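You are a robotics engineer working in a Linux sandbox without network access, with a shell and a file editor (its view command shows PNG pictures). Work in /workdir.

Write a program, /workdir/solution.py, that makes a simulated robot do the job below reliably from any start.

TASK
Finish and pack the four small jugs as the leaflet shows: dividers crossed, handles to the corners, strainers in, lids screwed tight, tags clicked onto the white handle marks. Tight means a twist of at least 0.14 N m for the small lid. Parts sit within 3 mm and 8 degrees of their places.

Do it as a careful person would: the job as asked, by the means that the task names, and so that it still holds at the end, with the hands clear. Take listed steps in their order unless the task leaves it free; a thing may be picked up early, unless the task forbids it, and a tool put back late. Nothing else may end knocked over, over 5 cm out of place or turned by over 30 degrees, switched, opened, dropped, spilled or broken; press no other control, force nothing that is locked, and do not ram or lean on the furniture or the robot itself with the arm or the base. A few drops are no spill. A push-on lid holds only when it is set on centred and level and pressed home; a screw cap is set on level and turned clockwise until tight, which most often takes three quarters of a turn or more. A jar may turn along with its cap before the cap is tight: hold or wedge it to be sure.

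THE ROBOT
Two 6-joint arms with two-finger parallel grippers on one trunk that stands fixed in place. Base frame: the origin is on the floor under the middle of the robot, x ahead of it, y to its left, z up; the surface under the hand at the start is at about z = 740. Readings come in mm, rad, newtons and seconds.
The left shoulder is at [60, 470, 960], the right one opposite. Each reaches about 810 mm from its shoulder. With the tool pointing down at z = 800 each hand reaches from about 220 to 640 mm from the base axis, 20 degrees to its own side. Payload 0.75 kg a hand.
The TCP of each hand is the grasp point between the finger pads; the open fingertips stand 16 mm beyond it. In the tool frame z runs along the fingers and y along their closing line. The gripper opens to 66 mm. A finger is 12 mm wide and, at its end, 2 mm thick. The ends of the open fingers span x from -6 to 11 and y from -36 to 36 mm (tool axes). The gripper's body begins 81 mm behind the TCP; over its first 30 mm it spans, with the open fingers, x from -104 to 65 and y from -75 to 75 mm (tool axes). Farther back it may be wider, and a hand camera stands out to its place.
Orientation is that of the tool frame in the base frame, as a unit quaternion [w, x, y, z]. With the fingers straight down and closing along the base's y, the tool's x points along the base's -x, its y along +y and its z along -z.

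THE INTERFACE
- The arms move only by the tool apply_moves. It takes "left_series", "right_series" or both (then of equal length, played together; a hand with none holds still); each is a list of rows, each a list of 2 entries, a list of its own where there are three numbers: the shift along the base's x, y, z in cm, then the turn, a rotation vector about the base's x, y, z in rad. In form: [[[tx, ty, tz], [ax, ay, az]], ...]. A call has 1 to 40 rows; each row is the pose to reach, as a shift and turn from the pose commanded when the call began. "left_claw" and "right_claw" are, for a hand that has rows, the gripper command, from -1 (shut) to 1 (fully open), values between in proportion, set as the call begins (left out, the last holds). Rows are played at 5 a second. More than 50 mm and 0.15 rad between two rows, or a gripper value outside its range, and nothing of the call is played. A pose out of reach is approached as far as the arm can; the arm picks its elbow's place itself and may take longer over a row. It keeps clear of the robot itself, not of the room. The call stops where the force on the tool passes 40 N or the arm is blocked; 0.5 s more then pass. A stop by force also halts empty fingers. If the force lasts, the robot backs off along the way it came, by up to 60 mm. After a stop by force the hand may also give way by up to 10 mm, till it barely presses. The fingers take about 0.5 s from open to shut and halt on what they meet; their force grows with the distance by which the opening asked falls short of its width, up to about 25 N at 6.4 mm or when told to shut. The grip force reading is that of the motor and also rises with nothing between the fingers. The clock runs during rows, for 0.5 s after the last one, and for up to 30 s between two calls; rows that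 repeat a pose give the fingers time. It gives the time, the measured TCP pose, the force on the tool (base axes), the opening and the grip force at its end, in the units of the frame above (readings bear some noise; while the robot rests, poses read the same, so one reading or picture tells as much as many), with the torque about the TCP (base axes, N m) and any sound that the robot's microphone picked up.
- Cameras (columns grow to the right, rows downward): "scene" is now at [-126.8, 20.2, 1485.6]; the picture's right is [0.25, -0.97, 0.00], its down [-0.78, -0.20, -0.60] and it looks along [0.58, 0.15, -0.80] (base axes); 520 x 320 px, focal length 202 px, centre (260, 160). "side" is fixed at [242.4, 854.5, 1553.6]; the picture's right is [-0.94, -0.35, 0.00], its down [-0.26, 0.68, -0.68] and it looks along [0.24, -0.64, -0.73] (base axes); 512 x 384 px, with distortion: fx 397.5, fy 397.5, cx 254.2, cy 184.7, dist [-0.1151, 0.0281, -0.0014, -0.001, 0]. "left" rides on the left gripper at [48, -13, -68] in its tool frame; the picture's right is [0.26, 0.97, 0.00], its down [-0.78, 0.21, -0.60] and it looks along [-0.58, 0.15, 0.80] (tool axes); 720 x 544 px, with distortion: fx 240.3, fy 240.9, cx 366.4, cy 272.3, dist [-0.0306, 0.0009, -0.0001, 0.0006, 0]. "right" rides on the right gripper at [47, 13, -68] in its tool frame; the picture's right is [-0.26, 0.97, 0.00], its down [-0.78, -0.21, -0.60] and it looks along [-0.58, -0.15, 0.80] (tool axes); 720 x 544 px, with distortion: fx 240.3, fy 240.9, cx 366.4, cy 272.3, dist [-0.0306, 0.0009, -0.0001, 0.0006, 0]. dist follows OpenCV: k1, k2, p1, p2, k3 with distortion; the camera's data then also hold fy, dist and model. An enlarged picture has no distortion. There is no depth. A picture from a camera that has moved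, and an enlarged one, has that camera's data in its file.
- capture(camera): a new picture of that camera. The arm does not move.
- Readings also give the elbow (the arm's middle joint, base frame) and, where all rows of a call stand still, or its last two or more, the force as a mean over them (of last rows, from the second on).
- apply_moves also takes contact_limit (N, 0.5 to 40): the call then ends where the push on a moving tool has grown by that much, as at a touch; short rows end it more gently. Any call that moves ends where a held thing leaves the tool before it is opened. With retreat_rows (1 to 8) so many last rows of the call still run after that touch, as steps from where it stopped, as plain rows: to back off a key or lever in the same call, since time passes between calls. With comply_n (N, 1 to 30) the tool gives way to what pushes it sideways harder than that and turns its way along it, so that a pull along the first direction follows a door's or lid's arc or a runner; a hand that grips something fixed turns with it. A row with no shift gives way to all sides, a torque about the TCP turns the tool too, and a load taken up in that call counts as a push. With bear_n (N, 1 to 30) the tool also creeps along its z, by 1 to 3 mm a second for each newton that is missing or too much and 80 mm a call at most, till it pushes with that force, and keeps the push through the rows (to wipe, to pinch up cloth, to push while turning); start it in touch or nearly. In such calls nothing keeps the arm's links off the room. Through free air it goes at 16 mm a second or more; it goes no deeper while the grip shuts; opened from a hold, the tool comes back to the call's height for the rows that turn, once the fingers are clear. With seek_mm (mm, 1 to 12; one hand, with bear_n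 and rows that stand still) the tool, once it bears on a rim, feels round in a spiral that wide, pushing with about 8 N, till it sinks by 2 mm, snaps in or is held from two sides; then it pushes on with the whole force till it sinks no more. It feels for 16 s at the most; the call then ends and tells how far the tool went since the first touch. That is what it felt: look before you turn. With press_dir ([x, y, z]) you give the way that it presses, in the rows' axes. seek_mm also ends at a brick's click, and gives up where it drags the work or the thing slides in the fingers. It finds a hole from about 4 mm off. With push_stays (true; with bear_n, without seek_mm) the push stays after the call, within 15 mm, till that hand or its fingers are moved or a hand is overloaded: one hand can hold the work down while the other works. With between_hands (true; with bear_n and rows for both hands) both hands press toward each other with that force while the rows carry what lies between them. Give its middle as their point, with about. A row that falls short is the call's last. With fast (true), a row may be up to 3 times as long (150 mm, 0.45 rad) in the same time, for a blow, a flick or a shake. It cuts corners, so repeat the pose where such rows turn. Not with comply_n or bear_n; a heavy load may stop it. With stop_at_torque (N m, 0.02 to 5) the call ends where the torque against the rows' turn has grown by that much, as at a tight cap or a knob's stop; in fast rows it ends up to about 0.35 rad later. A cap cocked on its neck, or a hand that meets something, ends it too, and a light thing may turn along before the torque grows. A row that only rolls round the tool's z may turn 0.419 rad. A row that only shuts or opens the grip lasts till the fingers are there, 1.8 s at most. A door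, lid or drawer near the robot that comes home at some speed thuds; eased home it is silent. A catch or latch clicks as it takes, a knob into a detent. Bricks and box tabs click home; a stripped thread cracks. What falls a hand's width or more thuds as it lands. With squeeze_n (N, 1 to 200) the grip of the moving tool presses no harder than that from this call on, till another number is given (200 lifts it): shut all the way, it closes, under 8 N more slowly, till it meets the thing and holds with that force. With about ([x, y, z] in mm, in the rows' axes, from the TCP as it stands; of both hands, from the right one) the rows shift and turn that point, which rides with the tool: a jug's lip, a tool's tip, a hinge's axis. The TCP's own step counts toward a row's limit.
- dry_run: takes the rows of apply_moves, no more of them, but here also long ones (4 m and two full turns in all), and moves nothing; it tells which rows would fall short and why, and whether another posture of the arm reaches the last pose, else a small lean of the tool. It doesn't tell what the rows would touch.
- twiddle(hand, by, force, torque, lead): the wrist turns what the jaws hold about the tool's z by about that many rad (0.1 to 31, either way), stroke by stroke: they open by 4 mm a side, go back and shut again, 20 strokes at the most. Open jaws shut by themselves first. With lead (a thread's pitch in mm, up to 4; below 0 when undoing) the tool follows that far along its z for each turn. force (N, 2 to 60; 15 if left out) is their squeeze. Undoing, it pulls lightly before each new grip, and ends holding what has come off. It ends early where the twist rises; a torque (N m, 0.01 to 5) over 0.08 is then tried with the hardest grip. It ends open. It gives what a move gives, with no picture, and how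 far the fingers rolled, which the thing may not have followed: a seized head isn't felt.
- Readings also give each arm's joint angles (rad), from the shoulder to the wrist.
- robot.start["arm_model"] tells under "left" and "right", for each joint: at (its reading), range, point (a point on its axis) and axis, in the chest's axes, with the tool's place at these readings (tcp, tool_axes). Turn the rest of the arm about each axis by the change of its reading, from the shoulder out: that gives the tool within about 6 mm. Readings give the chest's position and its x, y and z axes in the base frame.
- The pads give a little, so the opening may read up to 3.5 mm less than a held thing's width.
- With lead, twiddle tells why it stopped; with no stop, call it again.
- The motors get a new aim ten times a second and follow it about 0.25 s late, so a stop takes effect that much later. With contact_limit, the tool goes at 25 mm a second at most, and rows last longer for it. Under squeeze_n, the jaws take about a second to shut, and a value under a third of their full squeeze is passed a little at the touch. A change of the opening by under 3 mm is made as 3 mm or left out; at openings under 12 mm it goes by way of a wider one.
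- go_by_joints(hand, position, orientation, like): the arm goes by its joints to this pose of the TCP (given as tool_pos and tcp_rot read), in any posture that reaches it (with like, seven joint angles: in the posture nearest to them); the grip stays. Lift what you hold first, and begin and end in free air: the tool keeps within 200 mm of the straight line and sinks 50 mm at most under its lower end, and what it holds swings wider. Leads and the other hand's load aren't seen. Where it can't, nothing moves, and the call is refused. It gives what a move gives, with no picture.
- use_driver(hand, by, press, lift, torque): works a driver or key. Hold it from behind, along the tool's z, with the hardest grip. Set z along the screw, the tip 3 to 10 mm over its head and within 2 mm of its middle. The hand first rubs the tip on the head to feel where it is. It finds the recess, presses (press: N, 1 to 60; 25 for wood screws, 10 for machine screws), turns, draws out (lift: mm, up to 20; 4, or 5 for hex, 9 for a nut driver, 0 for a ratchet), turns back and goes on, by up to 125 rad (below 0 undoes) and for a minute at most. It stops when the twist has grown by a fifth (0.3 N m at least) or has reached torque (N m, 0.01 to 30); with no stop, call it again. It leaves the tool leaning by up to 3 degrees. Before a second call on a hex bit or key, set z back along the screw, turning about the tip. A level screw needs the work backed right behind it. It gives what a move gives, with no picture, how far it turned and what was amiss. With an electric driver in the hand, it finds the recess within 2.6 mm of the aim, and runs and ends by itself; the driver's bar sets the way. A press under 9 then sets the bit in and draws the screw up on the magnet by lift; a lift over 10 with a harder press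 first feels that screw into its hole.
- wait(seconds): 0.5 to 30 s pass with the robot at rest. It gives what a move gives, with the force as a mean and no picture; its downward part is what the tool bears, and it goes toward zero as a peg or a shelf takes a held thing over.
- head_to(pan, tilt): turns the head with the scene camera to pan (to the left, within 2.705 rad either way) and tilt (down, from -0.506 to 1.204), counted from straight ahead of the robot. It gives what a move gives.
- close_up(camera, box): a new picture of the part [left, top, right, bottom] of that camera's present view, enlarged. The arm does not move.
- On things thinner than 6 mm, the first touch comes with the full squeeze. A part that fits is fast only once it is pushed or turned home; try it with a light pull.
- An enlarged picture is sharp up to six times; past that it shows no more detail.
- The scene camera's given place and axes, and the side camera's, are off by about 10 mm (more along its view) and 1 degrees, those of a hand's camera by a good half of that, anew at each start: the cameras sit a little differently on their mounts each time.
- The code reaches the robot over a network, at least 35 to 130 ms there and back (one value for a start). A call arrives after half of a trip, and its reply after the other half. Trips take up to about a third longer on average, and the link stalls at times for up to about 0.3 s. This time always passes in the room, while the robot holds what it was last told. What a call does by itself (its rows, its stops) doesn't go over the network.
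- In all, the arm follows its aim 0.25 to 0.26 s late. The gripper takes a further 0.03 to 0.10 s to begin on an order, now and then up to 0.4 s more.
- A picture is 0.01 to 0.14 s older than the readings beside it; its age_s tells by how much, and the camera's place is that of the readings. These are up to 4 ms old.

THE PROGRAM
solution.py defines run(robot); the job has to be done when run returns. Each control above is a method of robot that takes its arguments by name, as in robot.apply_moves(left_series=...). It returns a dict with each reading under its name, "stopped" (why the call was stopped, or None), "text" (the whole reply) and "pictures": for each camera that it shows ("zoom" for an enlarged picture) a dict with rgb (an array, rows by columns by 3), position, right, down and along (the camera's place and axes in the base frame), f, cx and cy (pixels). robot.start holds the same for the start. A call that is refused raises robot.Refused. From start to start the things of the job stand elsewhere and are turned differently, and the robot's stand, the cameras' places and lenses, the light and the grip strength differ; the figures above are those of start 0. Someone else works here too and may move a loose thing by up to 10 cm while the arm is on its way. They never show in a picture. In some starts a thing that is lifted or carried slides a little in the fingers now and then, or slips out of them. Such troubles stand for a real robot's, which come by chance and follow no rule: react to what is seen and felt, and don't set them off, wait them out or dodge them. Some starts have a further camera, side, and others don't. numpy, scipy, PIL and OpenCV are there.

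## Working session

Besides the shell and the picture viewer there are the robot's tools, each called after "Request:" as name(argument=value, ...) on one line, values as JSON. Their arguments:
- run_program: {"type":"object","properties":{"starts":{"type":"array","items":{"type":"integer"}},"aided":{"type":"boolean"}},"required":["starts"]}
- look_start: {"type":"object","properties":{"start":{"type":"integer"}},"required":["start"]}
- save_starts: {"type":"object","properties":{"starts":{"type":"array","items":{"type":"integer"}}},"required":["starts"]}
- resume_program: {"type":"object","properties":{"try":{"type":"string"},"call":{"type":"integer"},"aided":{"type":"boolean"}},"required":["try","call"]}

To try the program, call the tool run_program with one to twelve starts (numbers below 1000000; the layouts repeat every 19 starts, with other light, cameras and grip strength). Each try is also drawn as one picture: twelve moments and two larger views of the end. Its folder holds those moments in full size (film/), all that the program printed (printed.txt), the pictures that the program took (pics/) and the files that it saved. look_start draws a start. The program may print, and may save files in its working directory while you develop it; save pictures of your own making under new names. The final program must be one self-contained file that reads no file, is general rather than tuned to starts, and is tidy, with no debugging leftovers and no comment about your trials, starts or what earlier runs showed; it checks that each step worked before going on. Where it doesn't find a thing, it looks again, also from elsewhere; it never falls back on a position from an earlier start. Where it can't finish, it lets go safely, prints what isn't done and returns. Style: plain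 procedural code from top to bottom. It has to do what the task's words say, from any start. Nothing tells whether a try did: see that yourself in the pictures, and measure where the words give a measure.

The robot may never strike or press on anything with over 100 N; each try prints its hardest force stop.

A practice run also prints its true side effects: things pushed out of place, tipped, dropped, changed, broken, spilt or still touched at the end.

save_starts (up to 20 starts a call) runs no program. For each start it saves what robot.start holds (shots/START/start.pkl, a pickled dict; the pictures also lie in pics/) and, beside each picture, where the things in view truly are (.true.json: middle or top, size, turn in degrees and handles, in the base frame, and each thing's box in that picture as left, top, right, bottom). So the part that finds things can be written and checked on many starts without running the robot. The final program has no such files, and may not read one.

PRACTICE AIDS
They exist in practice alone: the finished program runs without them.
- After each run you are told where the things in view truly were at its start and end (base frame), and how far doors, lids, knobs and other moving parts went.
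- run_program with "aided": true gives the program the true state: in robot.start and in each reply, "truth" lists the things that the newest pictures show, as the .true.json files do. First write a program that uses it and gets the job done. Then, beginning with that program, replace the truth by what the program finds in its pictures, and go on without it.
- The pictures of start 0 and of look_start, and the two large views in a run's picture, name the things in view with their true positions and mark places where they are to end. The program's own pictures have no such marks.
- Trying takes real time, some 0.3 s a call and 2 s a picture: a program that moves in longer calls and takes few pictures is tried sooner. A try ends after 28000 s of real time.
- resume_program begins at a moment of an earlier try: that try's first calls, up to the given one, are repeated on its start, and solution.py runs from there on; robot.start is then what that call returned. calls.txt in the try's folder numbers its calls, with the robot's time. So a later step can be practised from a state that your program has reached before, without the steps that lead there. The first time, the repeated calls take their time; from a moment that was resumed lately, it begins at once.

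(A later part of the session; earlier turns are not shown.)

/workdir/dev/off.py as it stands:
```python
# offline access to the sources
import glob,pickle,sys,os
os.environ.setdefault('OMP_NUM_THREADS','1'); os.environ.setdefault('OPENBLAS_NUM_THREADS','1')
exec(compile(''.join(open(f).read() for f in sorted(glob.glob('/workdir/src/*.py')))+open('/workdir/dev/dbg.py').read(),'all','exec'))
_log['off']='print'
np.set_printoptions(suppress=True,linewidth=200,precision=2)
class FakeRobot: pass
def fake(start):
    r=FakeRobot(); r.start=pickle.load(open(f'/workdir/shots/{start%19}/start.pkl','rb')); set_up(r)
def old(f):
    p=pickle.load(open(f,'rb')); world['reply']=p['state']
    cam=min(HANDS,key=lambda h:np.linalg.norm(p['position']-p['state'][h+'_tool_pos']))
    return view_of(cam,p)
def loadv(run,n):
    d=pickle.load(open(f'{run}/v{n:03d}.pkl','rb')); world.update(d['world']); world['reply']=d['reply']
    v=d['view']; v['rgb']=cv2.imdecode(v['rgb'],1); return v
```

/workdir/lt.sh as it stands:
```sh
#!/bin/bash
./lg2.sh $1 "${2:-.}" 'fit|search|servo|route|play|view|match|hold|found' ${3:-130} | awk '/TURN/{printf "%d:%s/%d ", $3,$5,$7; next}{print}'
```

Request:
run_program(starts=[29,39,45,47,52,54,55,43], aided=true)

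```text
start 29: the program ran to its end; ended at 1714 s after 1137 calls; force stops 0; side effects: none; picture: runs/059_start29/film.png
truly, at the start (base frame, mm): 
truly, at the end (base frame, mm): 
done 1710

start 39: the program ran to its end; ended at 1720 s after 1119 calls; force stops 0; side effects: none; picture: runs/059_start39/film.png
truly, at the start (base frame, mm): display carton middle [470.0, 215.0, 790.0], turned -89.0 degrees; card divider middle [519.0, -61.0, 785.0], turned -88.0 degrees; card divider middle [606.0, -98.0, 785.0], turned -85.0 degrees; small jug middle [379.0, 427.0, 826.0], turned 9.0 degrees; tea strainer middle [402.0, 40.0, 767.0], turned -102.0 degrees; small jug middle [357.0, 587.0, 826.0], turned 2.0 degrees; tea strainer middle [404.0, -43.0, 767.0], turned -83.0 degrees; small jug middle [560.0, 432.0, 826.0], turned -8.0 degrees; tea strainer middle [400.0, -129.0, 767.0], turned -85.0 degrees; small jug middle [536.0, 600.0, 826.0], turned -38.0 degrees; tea strainer middle [407.0, -199.0, 767.0], turned -100.0 degrees; small lid middle [311.0, 36.0, 756.0], turned 38.0 degrees; clip tag middle [460.0, -14.0, 780.0], turned -90.0 degrees; small lid middle [311.0, -52.0, 756.0], turned 32.0 degrees; clip tag middle [460.0, -68.0, 780.0], turned -90.0 degrees; small lid middle [312.0, -141.0, 756.0], turned 43.0 degrees
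truly, at the end (base frame, mm): display carton middle [455.0, 229.0, 790.0], turned -89.0 degrees; card divider middle [454.0, 228.0, 789.0], turned -90.0 degrees; card divider middle [454.0, 228.0, 789.0], turned 1.0 degrees; small jug middle [386.0, 297.0, 830.0], turned -45.0 degrees; tea strainer middle [509.0, 175.0, 876.0], turned 92.0 degrees; small jug middle [522.0, 298.0, 830.0], turned -135.0 degrees; tea strainer middle [508.0, 284.0, 876.0], turned -158.0 degrees; small jug middle [388.0, 159.0, 830.0], turned 46.0 degrees; tea strainer middle [402.0, 174.0, 876.0], turned 51.0 degrees; small jug middle [523.0, 162.0, 830.0], turned 136.0 degrees; tea strainer middle [401.0, 282.0, 876.0], turned 91.0 degrees; small lid middle [513.0, 288.0, 920.0], turned -134.0 degrees; clip tag middle [364.0, 319.0, 889.0], turned -45.0 degrees; small lid middle [514.0, 171.0, 920.0], turned 136.0 degrees; clip tag middle [366.0, 136.0, 889.0], turned 46.0 degrees; small lid middle [397.0, 169.0, 920.0], turned 46.0 degrees
done 1715

start 45: the program ran to its end; ended at 1785 s after 1210 calls; force stops 0; side effects: none; picture: runs/059_start45/film.png
truly, at the start (base frame, mm): display carton middle [441.0, 216.0, 790.0], turned -92.0 degrees; card divider middle [533.0, -112.0, 785.0], turned -89.0 degrees; card divider middle [645.0, -121.0, 785.0], turned -91.0 degrees; small jug middle [386.0, 448.0, 826.0], turned 0.0 degrees; tea strainer middle [400.0, 5.0, 767.0], turned -100.0 degrees; small jug middle [361.0, 591.0, 826.0], turned 3.0 degrees; tea strainer middle [397.0, -57.0, 767.0], turned -90.0 degrees; small jug middle [561.0, 418.0, 826.0], turned 5.0 degrees; tea strainer middle [401.0, -146.0, 767.0], turned -81.0 degrees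; small jug middle [523.0, 577.0, 826.0], turned 9.0 degrees; tea strainer middle [405.0, -227.0, 767.0], turned -77.0 degrees; small lid middle [311.0, 36.0, 756.0], turned 38.0 degrees; clip tag middle [460.0, -14.0, 780.0], turned -90.0 degrees; small lid middle [311.0, -52.0, 756.0], turned 32.0 degrees; clip tag middle [460.0, -68.0, 780.0], turned -90.0 degrees; small lid middle [312.0, -141.0, 756.0], turned 43.0 degrees
truly, at the end (base frame, mm): display carton middle [435.0, 221.0, 790.0], turned -92.0 degrees; card divider middle [436.0, 221.0, 789.0], turned -92.0 degrees; card divider middle [436.0, 221.0, 789.0], turned -2.0 degrees; small jug middle [506.0, 287.0, 830.0], turned -138.0 degrees; tea strainer middle [485.0, 166.0, 876.0], turned 1.0 degrees; small jug middle [363.0, 156.0, 830.0], turned 42.0 degrees; tea strainer middle [491.0, 274.0, 876.0], turned -138.0 degrees; small jug middle [371.0, 291.0, 830.0], turned -46.0 degrees; tea strainer middle [378.0, 169.0, 876.0], turned 81.0 degrees; small jug middle [499.0, 152.0, 830.0], turned 132.0 degrees; tea strainer middle [384.0, 278.0, 876.0], turned -92.0 degrees; small lid middle [496.0, 278.0, 920.0], turned -137.0 degrees; clip tag middle [348.0, 314.0, 889.0], turned -47.0 degrees; small lid middle [491.0, 161.0, 920.0], turned 132.0 degrees; clip tag middle [339.0, 135.0, 889.0], turned 41.0 degrees; small lid middle [373.0, 164.0, 920.0], turned 43.0 degrees
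done 1780

start 47: the program ran to its end; ended at 1959 s after 1370 calls; force stops 0; side effects: none; picture: runs/059_start47/film.png
truly, at the start (base frame, mm): display carton middle [459.0, 212.0, 790.0], turned -91.0 degrees; card divider middle [522.0, -109.0, 785.0], turned -88.0 degrees; card divider middle [633.0, -56.0, 785.0], turned -85.0 degrees; small jug middle [349.0, 410.0, 826.0], turned 2.0 degrees; tea strainer middle [398.0, 6.0, 767.0], turned -82.0 degrees; small jug middle [366.0, 543.0, 826.0], turned -18.0 degrees; tea strainer middle [404.0, -70.0, 767.0], turned -84.0 degrees; small jug middle [583.0, 444.0, 826.0], turned 5.0 degrees; tea strainer middle [403.0, -144.0, 767.0], turned -90.0 degrees; small jug middle [620.0, 605.0, 826.0], turned 7.0 degrees; tea strainer middle [410.0, -261.0, 767.0], turned -51.0 degrees; small lid middle [311.0, 36.0, 756.0], turned 38.0 degrees; clip tag middle [460.0, -14.0, 780.0], turned -90.0 degrees; small lid middle [311.0, -52.0, 756.0], turned 32.0 degrees; clip tag middle [460.0, -68.0, 780.0], turned -90.0 degrees; small lid middle [312.0, -141.0, 756.0], turned 43.0 degrees
truly, at the end (base frame, mm): display carton middle [445.0, 231.0, 790.0], turned -91.0 degrees; card divider middle [444.0, 233.0, 789.0], turned -91.0 degrees; card divider middle [445.0, 233.0, 789.0], turned 2.0 degrees; small jug middle [524.0, 308.0, 842.0], turned -136.0 degrees; tea strainer middle [496.0, 198.0, 881.0], turned -55.0 degrees; small jug middle [508.0, 169.0, 841.0], turned 118.0 degrees; tea strainer middle [500.0, 287.0, 882.0], turned -129.0 degrees; small jug middle [374.0, 163.0, 830.0], turned 45.0 degrees; tea strainer middle [388.0, 177.0, 876.0], turned -107.0 degrees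; small jug middle [379.0, 300.0, 830.0], turned -47.0 degrees; small lid middle [498.0, 286.0, 927.0], turned -137.0 degrees; clip tag middle [357.0, 323.0, 889.0], turned -46.0 degrees; small lid middle [497.0, 199.0, 926.0], turned 118.0 degrees; clip tag middle [351.0, 141.0, 889.0], turned 43.0 degrees; small lid middle [383.0, 172.0, 920.0], turned 45.0 degrees; clip tag middle [519.0, 155.0, 907.0], turned 116.0 degrees
Trouble: the tag or the jug is not to be seen
Trouble: a tag does not go on the jug
Trouble: the left arm was stopped: it fell short
STOPPED at 19 tag 3 three tries have failed
Trouble: the left hand finds no free way
Trouble: the left arm was stopped: it fell short

start 52: the program ran to its end; ended at 1701 s after 1134 calls; force stops 0; side effects: none; picture: runs/059_start52/film.png
truly, at the start (base frame, mm): display carton middle [490.0, 212.0, 790.0], turned -90.0 degrees; card divider middle [525.0, -102.0, 785.0], turned -88.0 degrees; card divider middle [611.0, -70.0, 785.0], turned -86.0 degrees; small jug middle [339.0, 415.0, 826.0], turned -10.0 degrees; tea strainer middle [409.0, 23.0, 767.0], turned -84.0 degrees; small jug middle [359.0, 550.0, 826.0], turned -7.0 degrees; tea strainer middle [402.0, -53.0, 767.0], turned -87.0 degrees; small jug middle [526.0, 414.0, 826.0], turned 10.0 degrees; tea strainer middle [396.0, -124.0, 767.0], turned -86.0 degrees; small jug middle [519.0, 598.0, 826.0], turned 6.0 degrees; tea strainer middle [411.0, -211.0, 767.0], turned -94.0 degrees; small lid middle [311.0, 36.0, 756.0], turned 38.0 degrees; clip tag middle [460.0, -14.0, 780.0], turned -90.0 degrees; small lid middle [311.0, -52.0, 756.0], turned 32.0 degrees; clip tag middle [460.0, -68.0, 780.0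], turned -90.0 degrees; small lid middle [312.0, -141.0, 756.0], turned 43.0 degrees
truly, at the end (base frame, mm): display carton middle [451.0, 232.0, 790.0], turned -90.0 degrees; card divider middle [450.0, 232.0, 789.0], turned -90.0 degrees; card divider middle [451.0, 232.0, 789.0], turned 0.0 degrees; small jug middle [384.0, 300.0, 830.0], turned -46.0 degrees; tea strainer middle [506.0, 178.0, 876.0], turned -41.0 degrees; small jug middle [519.0, 164.0, 830.0], turned 134.0 degrees; tea strainer middle [504.0, 287.0, 876.0], turned 47.0 degrees; small jug middle [518.0, 300.0, 830.0], turned -135.0 degrees; tea strainer middle [396.0, 181.0, 876.0], turned 48.0 degrees; small jug middle [382.0, 165.0, 830.0], turned 45.0 degrees; tea strainer middle [396.0, 285.0, 876.0], turned 8.0 degrees; small lid middle [509.0, 290.0, 920.0], turned -134.0 degrees; clip tag middle [359.0, 143.0, 889.0], turned 44.0 degrees; small lid middle [510.0, 173.0, 920.0], turned 134.0 degrees; clip tag middle [362.0, 323.0, 889.0], turned -45.0 degrees; small lid middle [391.0, 174.0, 920.0], turned 45.0 degrees
done 1696

start 54: the program ran to its end; ended at 1598 s after 1141 calls; force stops 0; side effects: none; picture: runs/059_start54/film.png
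truly, at the start (base frame, mm): display carton middle [470.0, 224.0, 790.0], turned -91.0 degrees; card divider middle [517.0, -78.0, 785.0], turned -90.0 degrees; card divider middle [603.0, -103.0, 785.0], turned -88.0 degrees; small jug middle [355.0, 426.0, 826.0], turned 5.0 degrees; tea strainer middle [398.0, 53.0, 767.0], turned -91.0 degrees; small jug middle [376.0, 607.0, 826.0], turned -5.0 degrees; tea strainer middle [402.0, -36.0, 767.0], turned -73.0 degrees; small jug middle [521.0, 454.0, 826.0], turned -8.0 degrees; tea strainer middle [410.0, -102.0, 767.0], turned -100.0 degrees; small jug middle [604.0, 609.0, 826.0], turned 6.0 degrees; tea strainer middle [399.0, -229.0, 767.0], turned -82.0 degrees; small lid middle [311.0, 36.0, 756.0], turned 38.0 degrees; clip tag middle [460.0, -14.0, 780.0], turned -90.0 degrees; small lid middle [311.0, -52.0, 756.0], turned 32.0 degrees; clip tag middle [460.0, -68.0, 780.0], turned -90.0 degrees; small lid middle [312.0, -141.0, 756.0], turned 43.0 degrees
truly, at the end (base frame, mm): display carton middle [457.0, 246.0, 790.0], turned -90.0 degrees; card divider middle [455.0, 247.0, 789.0], turned -89.0 degrees; card divider middle [456.0, 247.0, 789.0], turned 0.0 degrees; small jug middle [387.0, 179.0, 830.0], turned 44.0 degrees; tea strainer middle [512.0, 192.0, 876.0], turned 103.0 degrees; small jug middle [526.0, 177.0, 830.0], turned 135.0 degrees; tea strainer middle [501.0, 298.0, 876.0], turned -145.0 degrees; small jug middle [513.0, 314.0, 830.0], turned -130.0 degrees; tea strainer middle [402.0, 194.0, 876.0], turned 2.0 degrees; small jug middle [389.0, 314.0, 830.0], turned -45.0 degrees; tea strainer middle [405.0, 299.0, 876.0], turned -98.0 degrees; small lid middle [516.0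, 186.0, 920.0], turned 135.0 degrees; clip tag middle [367.0, 337.0, 889.0], turned -46.0 degrees; small lid middle [505.0, 304.0, 920.0], turned -129.0 degrees; clip tag middle [365.0, 157.0, 889.0], turned 44.0 degrees; small lid middle [397.0, 189.0, 920.0], turned 44.0 degrees
Trouble: the tag or the jug is not to be seen
Trouble: the tag or the jug is not to be seen
Trouble: the tag or the jug is not to be seen
STOPPED at 19 tag 3 three tries have failed
Trouble: a tag does not go on the rail

start 55: the program ran to its end; ended at 1811 s after 1223 calls; force stops 0; side effects: none; picture: runs/059_start55/film.png
truly, at the start (base frame, mm): display carton middle [460.0, 210.0, 790.0], turned -90.0 degrees; card divider middle [519.0, -108.0, 785.0], turned -89.0 degrees; card divider middle [604.0, -70.0, 785.0], turned -87.0 degrees; small jug middle [349.0, 405.0, 826.0], turned -5.0 degrees; tea strainer middle [406.0, 13.0, 767.0], turned -91.0 degrees; small jug middle [371.0, 551.0, 826.0], turned 21.0 degrees; tea strainer middle [403.0, -50.0, 767.0], turned -93.0 degrees; small jug middle [561.0, 447.0, 826.0], turned -10.0 degrees; tea strainer middle [407.0, -135.0, 767.0], turned -95.0 degrees; small jug middle [561.0, 614.0, 826.0], turned 21.0 degrees; tea strainer middle [403.0, -234.0, 767.0], turned -70.0 degrees; small lid middle [311.0, 36.0, 756.0], turned 38.0 degrees; clip tag middle [460.0, -14.0, 780.0], turned -90.0 degrees; small lid middle [311.0, -52.0, 756.0], turned 32.0 degrees; clip tag middle [460.0, -68.0, 780.0], turned -90.0 degrees; small lid middle [312.0, -141.0, 756.0], turned 43.0 degrees
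truly, at the end (base frame, mm): display carton middle [453.0, 214.0, 790.0], turned -90.0 degrees; card divider middle [451.0, 215.0, 789.0], turned -86.0 degrees; card divider middle [452.0, 214.0, 789.0], turned 1.0 degrees; small jug middle [384.0, 281.0, 830.0], turned -44.0 degrees; tea strainer middle [508.0, 161.0, 876.0], turned -137.0 degrees; small jug middle [521.0, 146.0, 830.0], turned 135.0 degrees; tea strainer middle [507.0, 268.0, 876.0], turned -169.0 degrees; small jug middle [521.0, 282.0, 830.0], turned -134.0 degrees; tea strainer middle [401.0, 162.0, 876.0], turned 9.0 degrees; small jug middle [386.0, 146.0, 830.0], turned 45.0 degrees; tea strainer middle [398.0, 267.0, 876.0], turned -56.0 degrees; small lid middle [512.0, 273.0, 920.0], turned -133.0 degrees; clip tag middle [543.0, 305.0, 889.0], turned -134.0 degrees; small lid middle [512.0, 155.0, 920.0], turned 135.0 degrees; clip tag middle [362.0, 303.0, 889.0], turned -44.0 degrees; small lid middle [395.0, 156.0, 920.0], turned 45.0 degrees
done 1807

start 43: the program ran to its end; ended at 1653 s after 1133 calls; force stops 0; side effects: none; picture: runs/059_start43/film.png
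truly, at the start (base frame, mm): 
truly, at the end (base frame, mm): display carton middle [454.0, 216.0, 790.0], turned -90.0 degrees; card divider middle [454.0, 215.0, 789.0], turned -90.0 degrees; card divider middle [454.0, 215.0, 789.0], turned -1.0 degrees; small jug middle [387.0, 284.0, 830.0], turned -49.0 degrees; tea strainer middle [508.0, 164.0, 876.0], turned 110.0 degrees; small jug middle [523.0, 285.0, 830.0], turned -135.0 degrees; tea strainer middle [509.0, 271.0, 876.0], turned -160.0 degrees; small jug middle [386.0, 149.0, 830.0], turned 45.0 degrees; tea strainer middle [401.0, 164.0, 876.0], turned -139.0 degrees; small jug middle [523.0, 148.0, 830.0], turned 134.0 degrees; tea strainer middle [400.0, 270.0, 876.0], turned 5.0 degrees; small lid middle [514.0, 276.0, 920.0], turned -136.0 degrees; clip tag middle [367.0, 309.0, 889.0], turned -49.0 degrees; small lid middle [514.0, 158.0, 920.0], turned 135.0 degrees; clip tag middle [546.0, 307.0, 889.0], turned -135.0 degrees; small lid middle [395.0, 158.0, 920.0], turned 46.0 degrees
done 1649
```

```bash
cd /workdir && cat src/78_tags.py && cat lp.sh lg2.sh
```

```text
# ---------------------------------------------------------------- tags

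TAG_PLACE = shift(MARK[0], 0, MARK[2] + CLIP)
ASTRIDE = 6.5                   # below this height over its place, both legs of a tag's clip are beside the bar
BETWEEN_LEGS = 14.5             # held up above this height, it stands on its long leg, below it on its short one


def push_down(hand, pose, newtons):
    """Pushes the held tag down in short, corrected steps till it snaps or that force is felt; gives the height left."""
    arm, tag = world[hand], world[hand]["held"]
    top, bands = tag["grasp"][:3, 3], (arm["bias"].copy(), arm["way"].copy())
    for _ in range(16):
        height = (tag["pose"] - pose)[2, 3]
        servo(hand, holding(hand, shift(z=height - (4.0 if force(hand)[2] < 8 else 2.8)) @ pose), top, 1.5)
        trace("PUSH", force(hand), (inverse(pose) @ tag["pose"])[:3, 3], world["snapped"])  # DBG
        if world["snapped"] or force(hand)[2] > newtons or (tag["pose"] - pose)[2, 3] < -4:
            break
    arm["bias"], arm["way"] = bands
    bear(hand, tool(hand), -2 * UP, top)
    return (tag["pose"] - pose)[2, 3]


def click_home(hand, pose):
    """Grips the tag that hangs on a handle hard, and pushes till it snaps; where it doesn't, the grip is eased again."""
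    tag = world[hand]["held"]
    grip(hand, 0, squeeze_n=200)
    height = (tag["pose"] - pose)[2, 3]
    settle(hand, holding(hand, shift(z=height + 1) @ pose), 1.5, tag["grasp"][:3, 3], 4)
    push_down(hand, shift(z=min(0, height)) @ pose, 22)
    if not world["snapped"]:
        grip(hand, 0, squeeze_n=GENTLE)


def hang(hand, tag, support, local):
    """Hangs the held tag astride the rail, or clicks it onto a jug's handle; its disc goes down beside that first."""
    on_jug, offsets = support["kind"] == "jug", itertools.cycle((0.5, 2, -1.5))
    world["snapped"], along, aside = False, next(offsets), -0.4

    def posed(height, away):
        return support["pose"] @ local @ shift((along - max(0, away)) * on_jug, -away, height)

    hover(hand, lambda: posed(TAG_RISE, 9), support)
    for _ in range(6):
        if lower(hand, holding(hand, posed(29, 6)), step=18) > 6:
            break
        if not (check_hold(hand) and spot(hand, support)):
            raise Trouble("the tag or the %s is not to be seen" % support["kind"])
        legs = carry(tag["grasp"], (0, 0, -14))
        servo(hand, holding(hand, posed(23, 1)), legs)
        settle(hand, holding(hand, posed(18, aside)), 0.9, legs, 4)
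        look(hand, bounds(tag, tag["pose"], 10))  # DBG
        left = push_down(hand, posed(0, aside), 8)
        if left < ASTRIDE and on_jug and not world["snapped"]:
            click_home(hand, posed(0, 0))
        if world["snapped"] or (left < ASTRIDE and not on_jug):
            return
        if left < ASTRIDE:
            along = next(offsets)
        else:
            aside += 1.7 if left > BETWEEN_LEGS else -1.7
        look(hand, bounds(tag, tag["pose"], 10))  # DBG
        go(hand, shift(z=max(2, 20 - left)) @ tool(hand), 8)
        go(hand, holding(hand, posed(31, 4)), 8)
    raise Trouble("a tag does not go on the %s" % support["kind"])


def put_tag(count):
    """Clicks the handiest loose tag onto one of the jugs that have none, unless so many have one."""
    bare = [jug for jug in things("jug") if part_of(jug, "tag") is None]
    if len(CELLS) - len(bare) >= count:
        return
    draw_carton_near()
    tag, goal = fetch("tag", lambda: [jug["pose"] @ TAG_PLACE @ shift(z=12) for jug in bare], TAG_RISE - 12,
                      lambda grasp: 1.5 * (tilt_of(grasp) > 20))
    jug = min(bare, key=lambda jug: np.linalg.norm((jug["pose"] @ TAG_PLACE - goal)[:3, 3]))
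    hang("left", tag, jug, TAG_PLACE)
    tag["on"] = jug
    trace("HOME", (inverse(jug["pose"] @ TAG_PLACE) @ tag["pose"])[:3, 3])  # DBG
    let_go("left", WIDTHS["tag"][1], 50)
    tag["pose"] = jug["pose"] @ TAG_PLACE
    in_place("left", jug)
    trace("RESULT", "jug", between(place_of(jug), jug["pose"]), "TRUE", true_tag(tag))  # DBG
#!/bin/bash
./lt.sh $1 "${2:-.}" ${3:-150} | sed 's/^[0-9]*\.[0-9] //' | awk '/^PUSH/{gsub(/[\[\]]/,""); printf "%d@(%.1f %.1f %.1f)%s ", $4,$5,$6,$7,($8=="True"?"SNAP":""); next}{print}' | grep -v "^checkpoint" | cut -c1-600
#!/bin/bash
sed -n "/${2:-.}/,${5:-\$}p" runs/$1/log.txt | grep -v -E "^[0-9.]+ (${3:-fit|search|servo|route}) " | sed 's/  */ /g; s/\[ /[/g; s/ \]/]/g; s/np.float64//g' | sed -E 's/ lag \[[^]]*\]//; s/play left //; s/\{\} at //' | cut -c1-${4:-230}
```

```bash
cd /workdir && ./lp.sh 059_start54 'STEP 19' | cut -c1-220 | head -90
```

```text
STEP 19 tag 3 real 1202 cpu 147 MB 466
PLAN tag [465.93 -130.69 808.91] inf
PICK right tag 6.45 [-0.02 0. 7.48] lean 16.00 yaw 180.00
AT tag [-1.38 -0.76 -0.99 -0.01 0.14 -0.16]
0@(0.1 -0.2 18.9) 0@(-0.3 -0.5 14.4) 0@(0.9 -0.5 11.1) -3@(-0.3 -0.6 4.5) -2@(-0.4 -0.5 1.1) 1@(-0.3 -0.5 -0.1) 2@(-0.4 -0.5 -1.4) 6@(0.9 -1.2 -1.4) 8@(1.7 -1.4 -1.6) PICK left tag 6.49 [6.6 0. 5.59] lean 16.00 yaw 180.0
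PICK left tag 6.62 [6.6 0. 5.59] lean 16.00 yaw 180.00
PICK left tag 8.24 [6.6 0. 5.59] lean 16.00 yaw 180.00
PICK left tag 9.56 [-6.6 0. 5.59] lean 16.00 yaw -0.00
AT tag [-1.53 3.34 -16.51 1.13 0.94 0.03]
AT tag [-1.34 0.61 -0.62 -0.09 0. 0.07]
0@(0.6 0.6 14.5) 0@(0.9 0.1 11.2) 2@(0.0 0.6 9.8) 3@(-0.8 -0.3 9.6) 10@(-2.0 -0.9 9.3) 0@(-0.0 0.2 18.5) -2@(0.9 0.5 12.9) 1@(0.3 0.6 9.8) 4@(0.1 0.5 9.8) 6@(-0.3 0.3 9.9) 10@(-1.4 0.6 9.7) 0@(0.2 0.0 11.3) 2@(0.2 0.0 9.
TROUBLE the tag or the jug is not to be seen
TROUBLE the tag or the jug is not to be seen
STOPPED Traceback (most recent call last):
 File "solution.py", line 2335, in run
 attempt(*step); world['step']=k+1; checkpoint('s%02d'%(k+1))
 ~~~~~~~^^^^^^^
 File "solution.py", line 2196, in attempt
 raise Trouble("three tries have failed")
<run_path>.Trouble: three tries have failed

END real 1382 cpu 166 MB 466
```

```bash
cd /workdir && ./lg2.sh 059_start54 'STEP 19' 'fit|search|servo|route|play' 200 | head -150; ls runs/059_start54 | head -50
```

```text
1402.3 STEP 19 tag 3 real 1202 cpu 147 MB 466
1402.3 PLAN tag [465.93 -130.69 808.91] inf
1409.0 PICK right tag 6.45 [-0.02 0. 7.48] lean 16.00 yaw 180.00
1413.5 view 209 right
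1413.5 match tag [466.28 -129.51 808.2] -91.11 0.00 by [0.35 1.18 -0.72 0. 0. -0.37] found 0.75 0.76
1415.1 view 210 right
1415.1 match tag [466.06 -129.77 807.45] -90.50 0.01 by [-0.22 -0.27 -0.74 0. -0. 0.61] found 0.88 0.88
1418.9 AT tag [-1.38 -0.76 -0.99 -0.01 0.14 -0.16]
1430.1 view 211 right
1430.1 hold tag pose [476.98 -10.77 874.25] 88.98 tilt 1.53 found 0.96
1430.1 view 212 right
1430.1 match rail [466.43 -102.58 804.95] -91.11 0.02 by [-0.41 -0.49 0. 0.02 -0. -0.19] found 0.96 0.96
1432.8 view 213 right
1432.8 hold tag pose [474.26 -14.63 834.97] 88.96 tilt 0.48 found 0.93
1432.8 view 214 right
1432.8 match rail [466.54 -102.58 804.96] -91.12 0.02 by [0.12 -0. 0. 0.02 -0. -0.02] found 0.90 0.82
1435.2 view 215 right
1436.6 PUSH [-11.2 -10.5 -0.4] [0.06 -0.18 18.87] False
1437.6 PUSH [-10.9 -11.1 0.1] [-0.34 -0.5 14.38] False
1438.5 PUSH [-10.9 -11.2 0.8] [0.92 -0.48 11.09] False
1439.7 PUSH [13.9 12.5 -3.] [-0.33 -0.59 4.52] False
1440.6 PUSH [12.8 12. -2.5] [-0.41 -0.47 1.07] False
1442.0 PUSH [-8.8 -8.6 1.4] [-0.33 -0.52 -0.14] False
1442.9 PUSH [-10. -10.1 2.6] [-0.37 -0.45 -1.37] False
1443.9 PUSH [-2.5 -2.9 6.] [0.94 -1.19 -1.44] False
1444.9 PUSH [-8.4 -8.9 8.4] [1.66 -1.45 -1.55] False
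1449.7 view 216 right
1449.7 match tag [468.78 -14.89 807.46] 88.92 0.00 by [-0.71 -2.04 0. -0. 0. 0.15] found 0.81 0.81
1454.4 PICK left tag 6.49 [6.6 0. 5.59] lean 16.00 yaw 180.00
1460.1 view 217 left
1460.1 match tag [465.29 -14.63 803.61] 88.07 0.01 by [-3.49 0.26 -3.85 0. -0. -0.85] found 0.80 0.80
1461.9 view 218 left
1461.9 match tag [468.65 -16.87 806.63] 88.47 0.01 by [3.36 -2.24 3.02 -0.01 0.01 0.4] found 0.90 0.90
1461.9 PICK left tag 6.62 [6.6 0. 5.59] lean 16.00 yaw 180.00
1463.8 view 219 left
1463.8 match tag [464.01 -13.17 801.83] 88.55 0.00 by [-4.64 3.7 -4.8 0. -0. 0.08] found 0.63 0.63
1465.8 view 220 left
1465.8 match tag [472.17 -18.94 802.22] 88.69 0.01 by [8.16 -5.77 0.39 -0.01 -0. 0.14] found 0.70 0.70
1465.8 PICK left tag 8.24 [6.6 0. 5.59] lean 16.00 yaw 180.00
1467.4 view 221 left
1467.4 match tag [472.17 -18.94 802.22] 88.69 0.00 by [0. 0. 0. 0. 0. 0.] found 0.00 0.15
1467.4 view 222 left
1467.4 found tag (468 -16 -90: 0.42) (492 61 -90: 0.22) (438 63 -90: 0.20) (476 61 -90: 0.20) (436 105 -90: 0.18)
1467.4 view 223 left
1467.4 match tag [469.79 -18.76 807.11] -90.91 0.00 by [1.62 -1.82 -0.89 -0. -0. -0.91] found 0.89 0.89
1467.4 PICK left tag 9.56 [-6.6 0. 5.59] lean 16.00 yaw -0.00
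1469.7 view 224 left
1469.7 match tag [469.45 -18.14 807.99] -91.08 0.01 by [-0.34 0.61 0.88 -0. -0. -0.17] found 0.90 0.91
1471.6 view 225 left
1471.6 match tag [469.07 -17.47 808.32] -90.94 0.01 by [-0.38 0.67 0.33 0. 0.01 0.14] found 0.91 0.91
1476.5 AT tag [-1.53 3.34 -16.51 1.13 0.94 0.03]
1483.7 AT tag [-1.34 0.61 -0.62 -0.09 0. 0.07]
1495.2 view 226 left
1495.2 hold tag pose [562.38 339.02 978.89] -136.56 tilt 2.11 found 0.71
1495.2 view 227 left
1495.2 match jug [526.93 287.92 744.1] -135.98 0.10 by [2.7 -2.03 0.72 -0.08 0.05 0.41] found 0.69 0.69
1497.4 view 228 left
1497.4 hold tag pose [567.53 335.56 985.77] -135.23 tilt 3.41 found 0.81
1497.4 view 229 left
1497.4 match jug [528.68 287.11 744.63] -135.84 0.07 by [1.75 -0.81 0.53 -0.05 0.04 0.15] found 0.66 0.67
1503.2 view 230 left
1503.2 hold tag pose [565.47 331.27 931.34] -135.52 tilt 1.26 found 0.82
1503.2 view 231 left
1503.2 match jug [520.89 285.1 743.3] -134.84 0.04 by [-7.8 -2.01 -1.33 -0.02 0.04 0.99] found 0.64 0.64
1506.1 view 232 left
1507.2 PUSH [12.2 -3. 0.8] [0.64 0.63 14.53] False
1508.1 PUSH [13.9 -2.5 0.4] [0.9 0.14 11.15] False
1509.3 PUSH [3. -1.3 2.5] [0.03 0.58 9.78] False
1510.2 PUSH [-9.8 0.7 3.6] [-0.77 -0.27 9.6] False
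1511.2 PUSH [-3.3 1.4 10.] [-2.02 -0.94 9.28] False
1512.3 view 233 left
1518.8 view 234 left
1518.8 hold tag pose [557.31 329.82 944.57] -134.93 tilt 0.84 found 0.82
1518.8 view 235 left
1518.8 match jug [519.81 286.99 742.92] -131.95 0.01 by [-1.08 1.89 -0.38 -0.01 0.01 2.89] found 0.65 0.65
1522.3 view 236 left
1523.6 PUSH [-5.4 1.7 0.5] [-0.04 0.23 18.5] False
1524.5 PUSH [-11.4 1.2 -2.7] [0.94 0.53 12.91] False
1525.5 PUSH [10.4 -1.9 1.3] [0.35 0.57 9.78] False
1526.4 PUSH [13.6 -1.5 4.4] [0.12 0.5 9.78] False
1527.4 PUSH [11.3 -1.2 6.5] [-0.26 0.29 9.89] False
1528.5 PUSH [-6.8 1.1 10.1] [-1.43 0.62 9.73] False
1529.7 view 237 left
1532.1 view 238 left
1532.1 hold tag pose [553.03 328.18 937.53] -132.42 tilt 1.44 found 0.72
1532.1 view 239 left
1532.1 match jug [519.47 288.46 742.94] -130.56 0.04 by [-0.34 1.47 0.02 -0.02 -0.03 1.4] found 0.67 0.67
1535.8 view 240 left
1536.9 PUSH [15.2 -1.5 -0.1] [0.25 0.03 11.35] False
1537.9 PUSH [14.2 -1.7 2.1] [0.2 0.03 9.9] False
1538.8 PUSH [12.2 -1.6 3.3] [-0.28 0.06 9.82] False
1540.0 PUSH [-10.1 1.7 7.3] [-0.82 0.69 9.84] False
1540.9 PUSH [-8.1 1.5 9.7] [-0.88 0.41 9.64] False
1542.1 view 241 left
1546.8 view 242 left
1546.8 hold tag pose [551.29 335.84 946.51] -130.47 tilt 1.39 found 0.73
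1546.8 view 243 left
1546.8 match jug [519.47 288.46 742.94] -130.56 0.00 by [0. 0. 0. 0. 0. 0.] found 0.00 0.25
1546.8 TROUBLE the tag or the jug is not to be seen
1554.6 view 244 left
1554.6 hold tag pose [550.99 343.26 981.92] -130.33 tilt 1.85 found 0.79
1554.6 view 245 left
1554.6 match jug [518.67 287.81 743.24] -130.85 0.11 by [-0.81 -0.65 0.29 -0.1 0.04 -0.29] found 0.71 0.71
1560.4 view 246 left
1560.4 hold tag pose [551.23 334.67 943.46] -130.58 tilt 1.32 found 0.81
1560.4 view 247 left
1560.4 match jug [518.67 287.81 743.24] -130.85 0.00 by [0. 0. 0. 0. 0. 0.] found 0.00 0.44
1560.4 TROUBLE the tag or the jug is not to be seen
1568.5 view 248 left
1568.5 hold tag pose [551.67 340.17 991.16] -130.94 tilt 1.51 found 0.77
1568.5 view 249 left
1568.5 match jug [517.16 287.86 743.27] -130.88 0.09 by [-1.51 0.05 0.03 -0.08 0.04 -0.03] found 0.70 0.69
1574.6 view 250 left
1574.6 hold tag pose [550.17 334.97 935.11] -131.23 tilt 0.78 found 0.75
1574.6 view 251 left
1574.6 match jug [517.16 287.86 743.27] -130.88 0.00 by [0. 0. 0. 0. 0. 0.] found 0.00 0.41
1574.6 TROUBLE the tag or the jug is not to be seen
1574.6 STOPPED Traceback (most recent call last):
 File "solution.py", line 2335, in run
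 attempt(*step); world['step']=k+1; checkpoint('s%02d'%(k+1))
 ~~~~~~~^^^^^^^
 File "solution.py", line 2196, in attempt
 raise Trouble("three tries have failed")
<run_path>.Trouble: three tries have failed

1583.8 view 252 left
1583.8 hold tag pose [460.98 -11.42 871.49] -89.60 tilt 2.08 found 0.78
1583.8 view 253 left
1583.8 match rail [465.98 -103.47 805.82] -90.94 0.01 by [-0.56 -0.89 -0. 0.01 0. 0.18] found 0.93 0.93
1598.4 END real 1382 cpu 166 MB 466
calls.txt
cp_s01.pkl
cp_s02.pkl
cp_s03.pkl
cp_s04.pkl
cp_s05.pkl
cp_s06.pkl
cp_s07.pkl
cp_s08.pkl
cp_s09.pkl
cp_s10.pkl
cp_s11.pkl
cp_s12.pkl
cp_s13.pkl
cp_s14.pkl
cp_s15.pkl
cp_s16.pkl
cp_s17.pkl
cp_s18.pkl
cp_s19.pkl
film
film.png
log.txt
pics
printed.txt
solution.py
v001.pkl
v002.pkl
v003.pkl
v004.pkl
v005.pkl
v006.pkl
v007.pkl
v008.pkl
v009.pkl
v010.pkl
v011.pkl
v012.pkl
v013.pkl
v014.pkl
v015.pkl
v016.pkl
v017.pkl
v018.pkl
v019.pkl
v020.pkl
v021.pkl
v022.pkl
v023.pkl
v024.pkl
```

```bash
cd /workdir && cat sv.py | head -60; SC=0.62 C=3 python sv.py 059_start54 227 229 231 232 233 235 236 237 243
```

```text
# sv.py run n n n ... : views with outlines -> /tmp/m.png
exec(open('/workdir/dev/off.py').read()); exec(open('/workdir/dev/shape.py').read())
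_log['off']=True
run=sys.argv[1]; ims=[]; sc=float(os.environ.get('SC',.6)); raw=os.environ.get('RAW')
for n in sys.argv[2:]:
    v=loadv('runs/'+run,int(n)); im=v['rgb'].copy() if raw else show(v); cv2.putText(im,n,(5,25),0,.8,(255,255,0),2); ims.append(im)
tile(ims,int(os.environ.get('C',3)),sc=sc)
```

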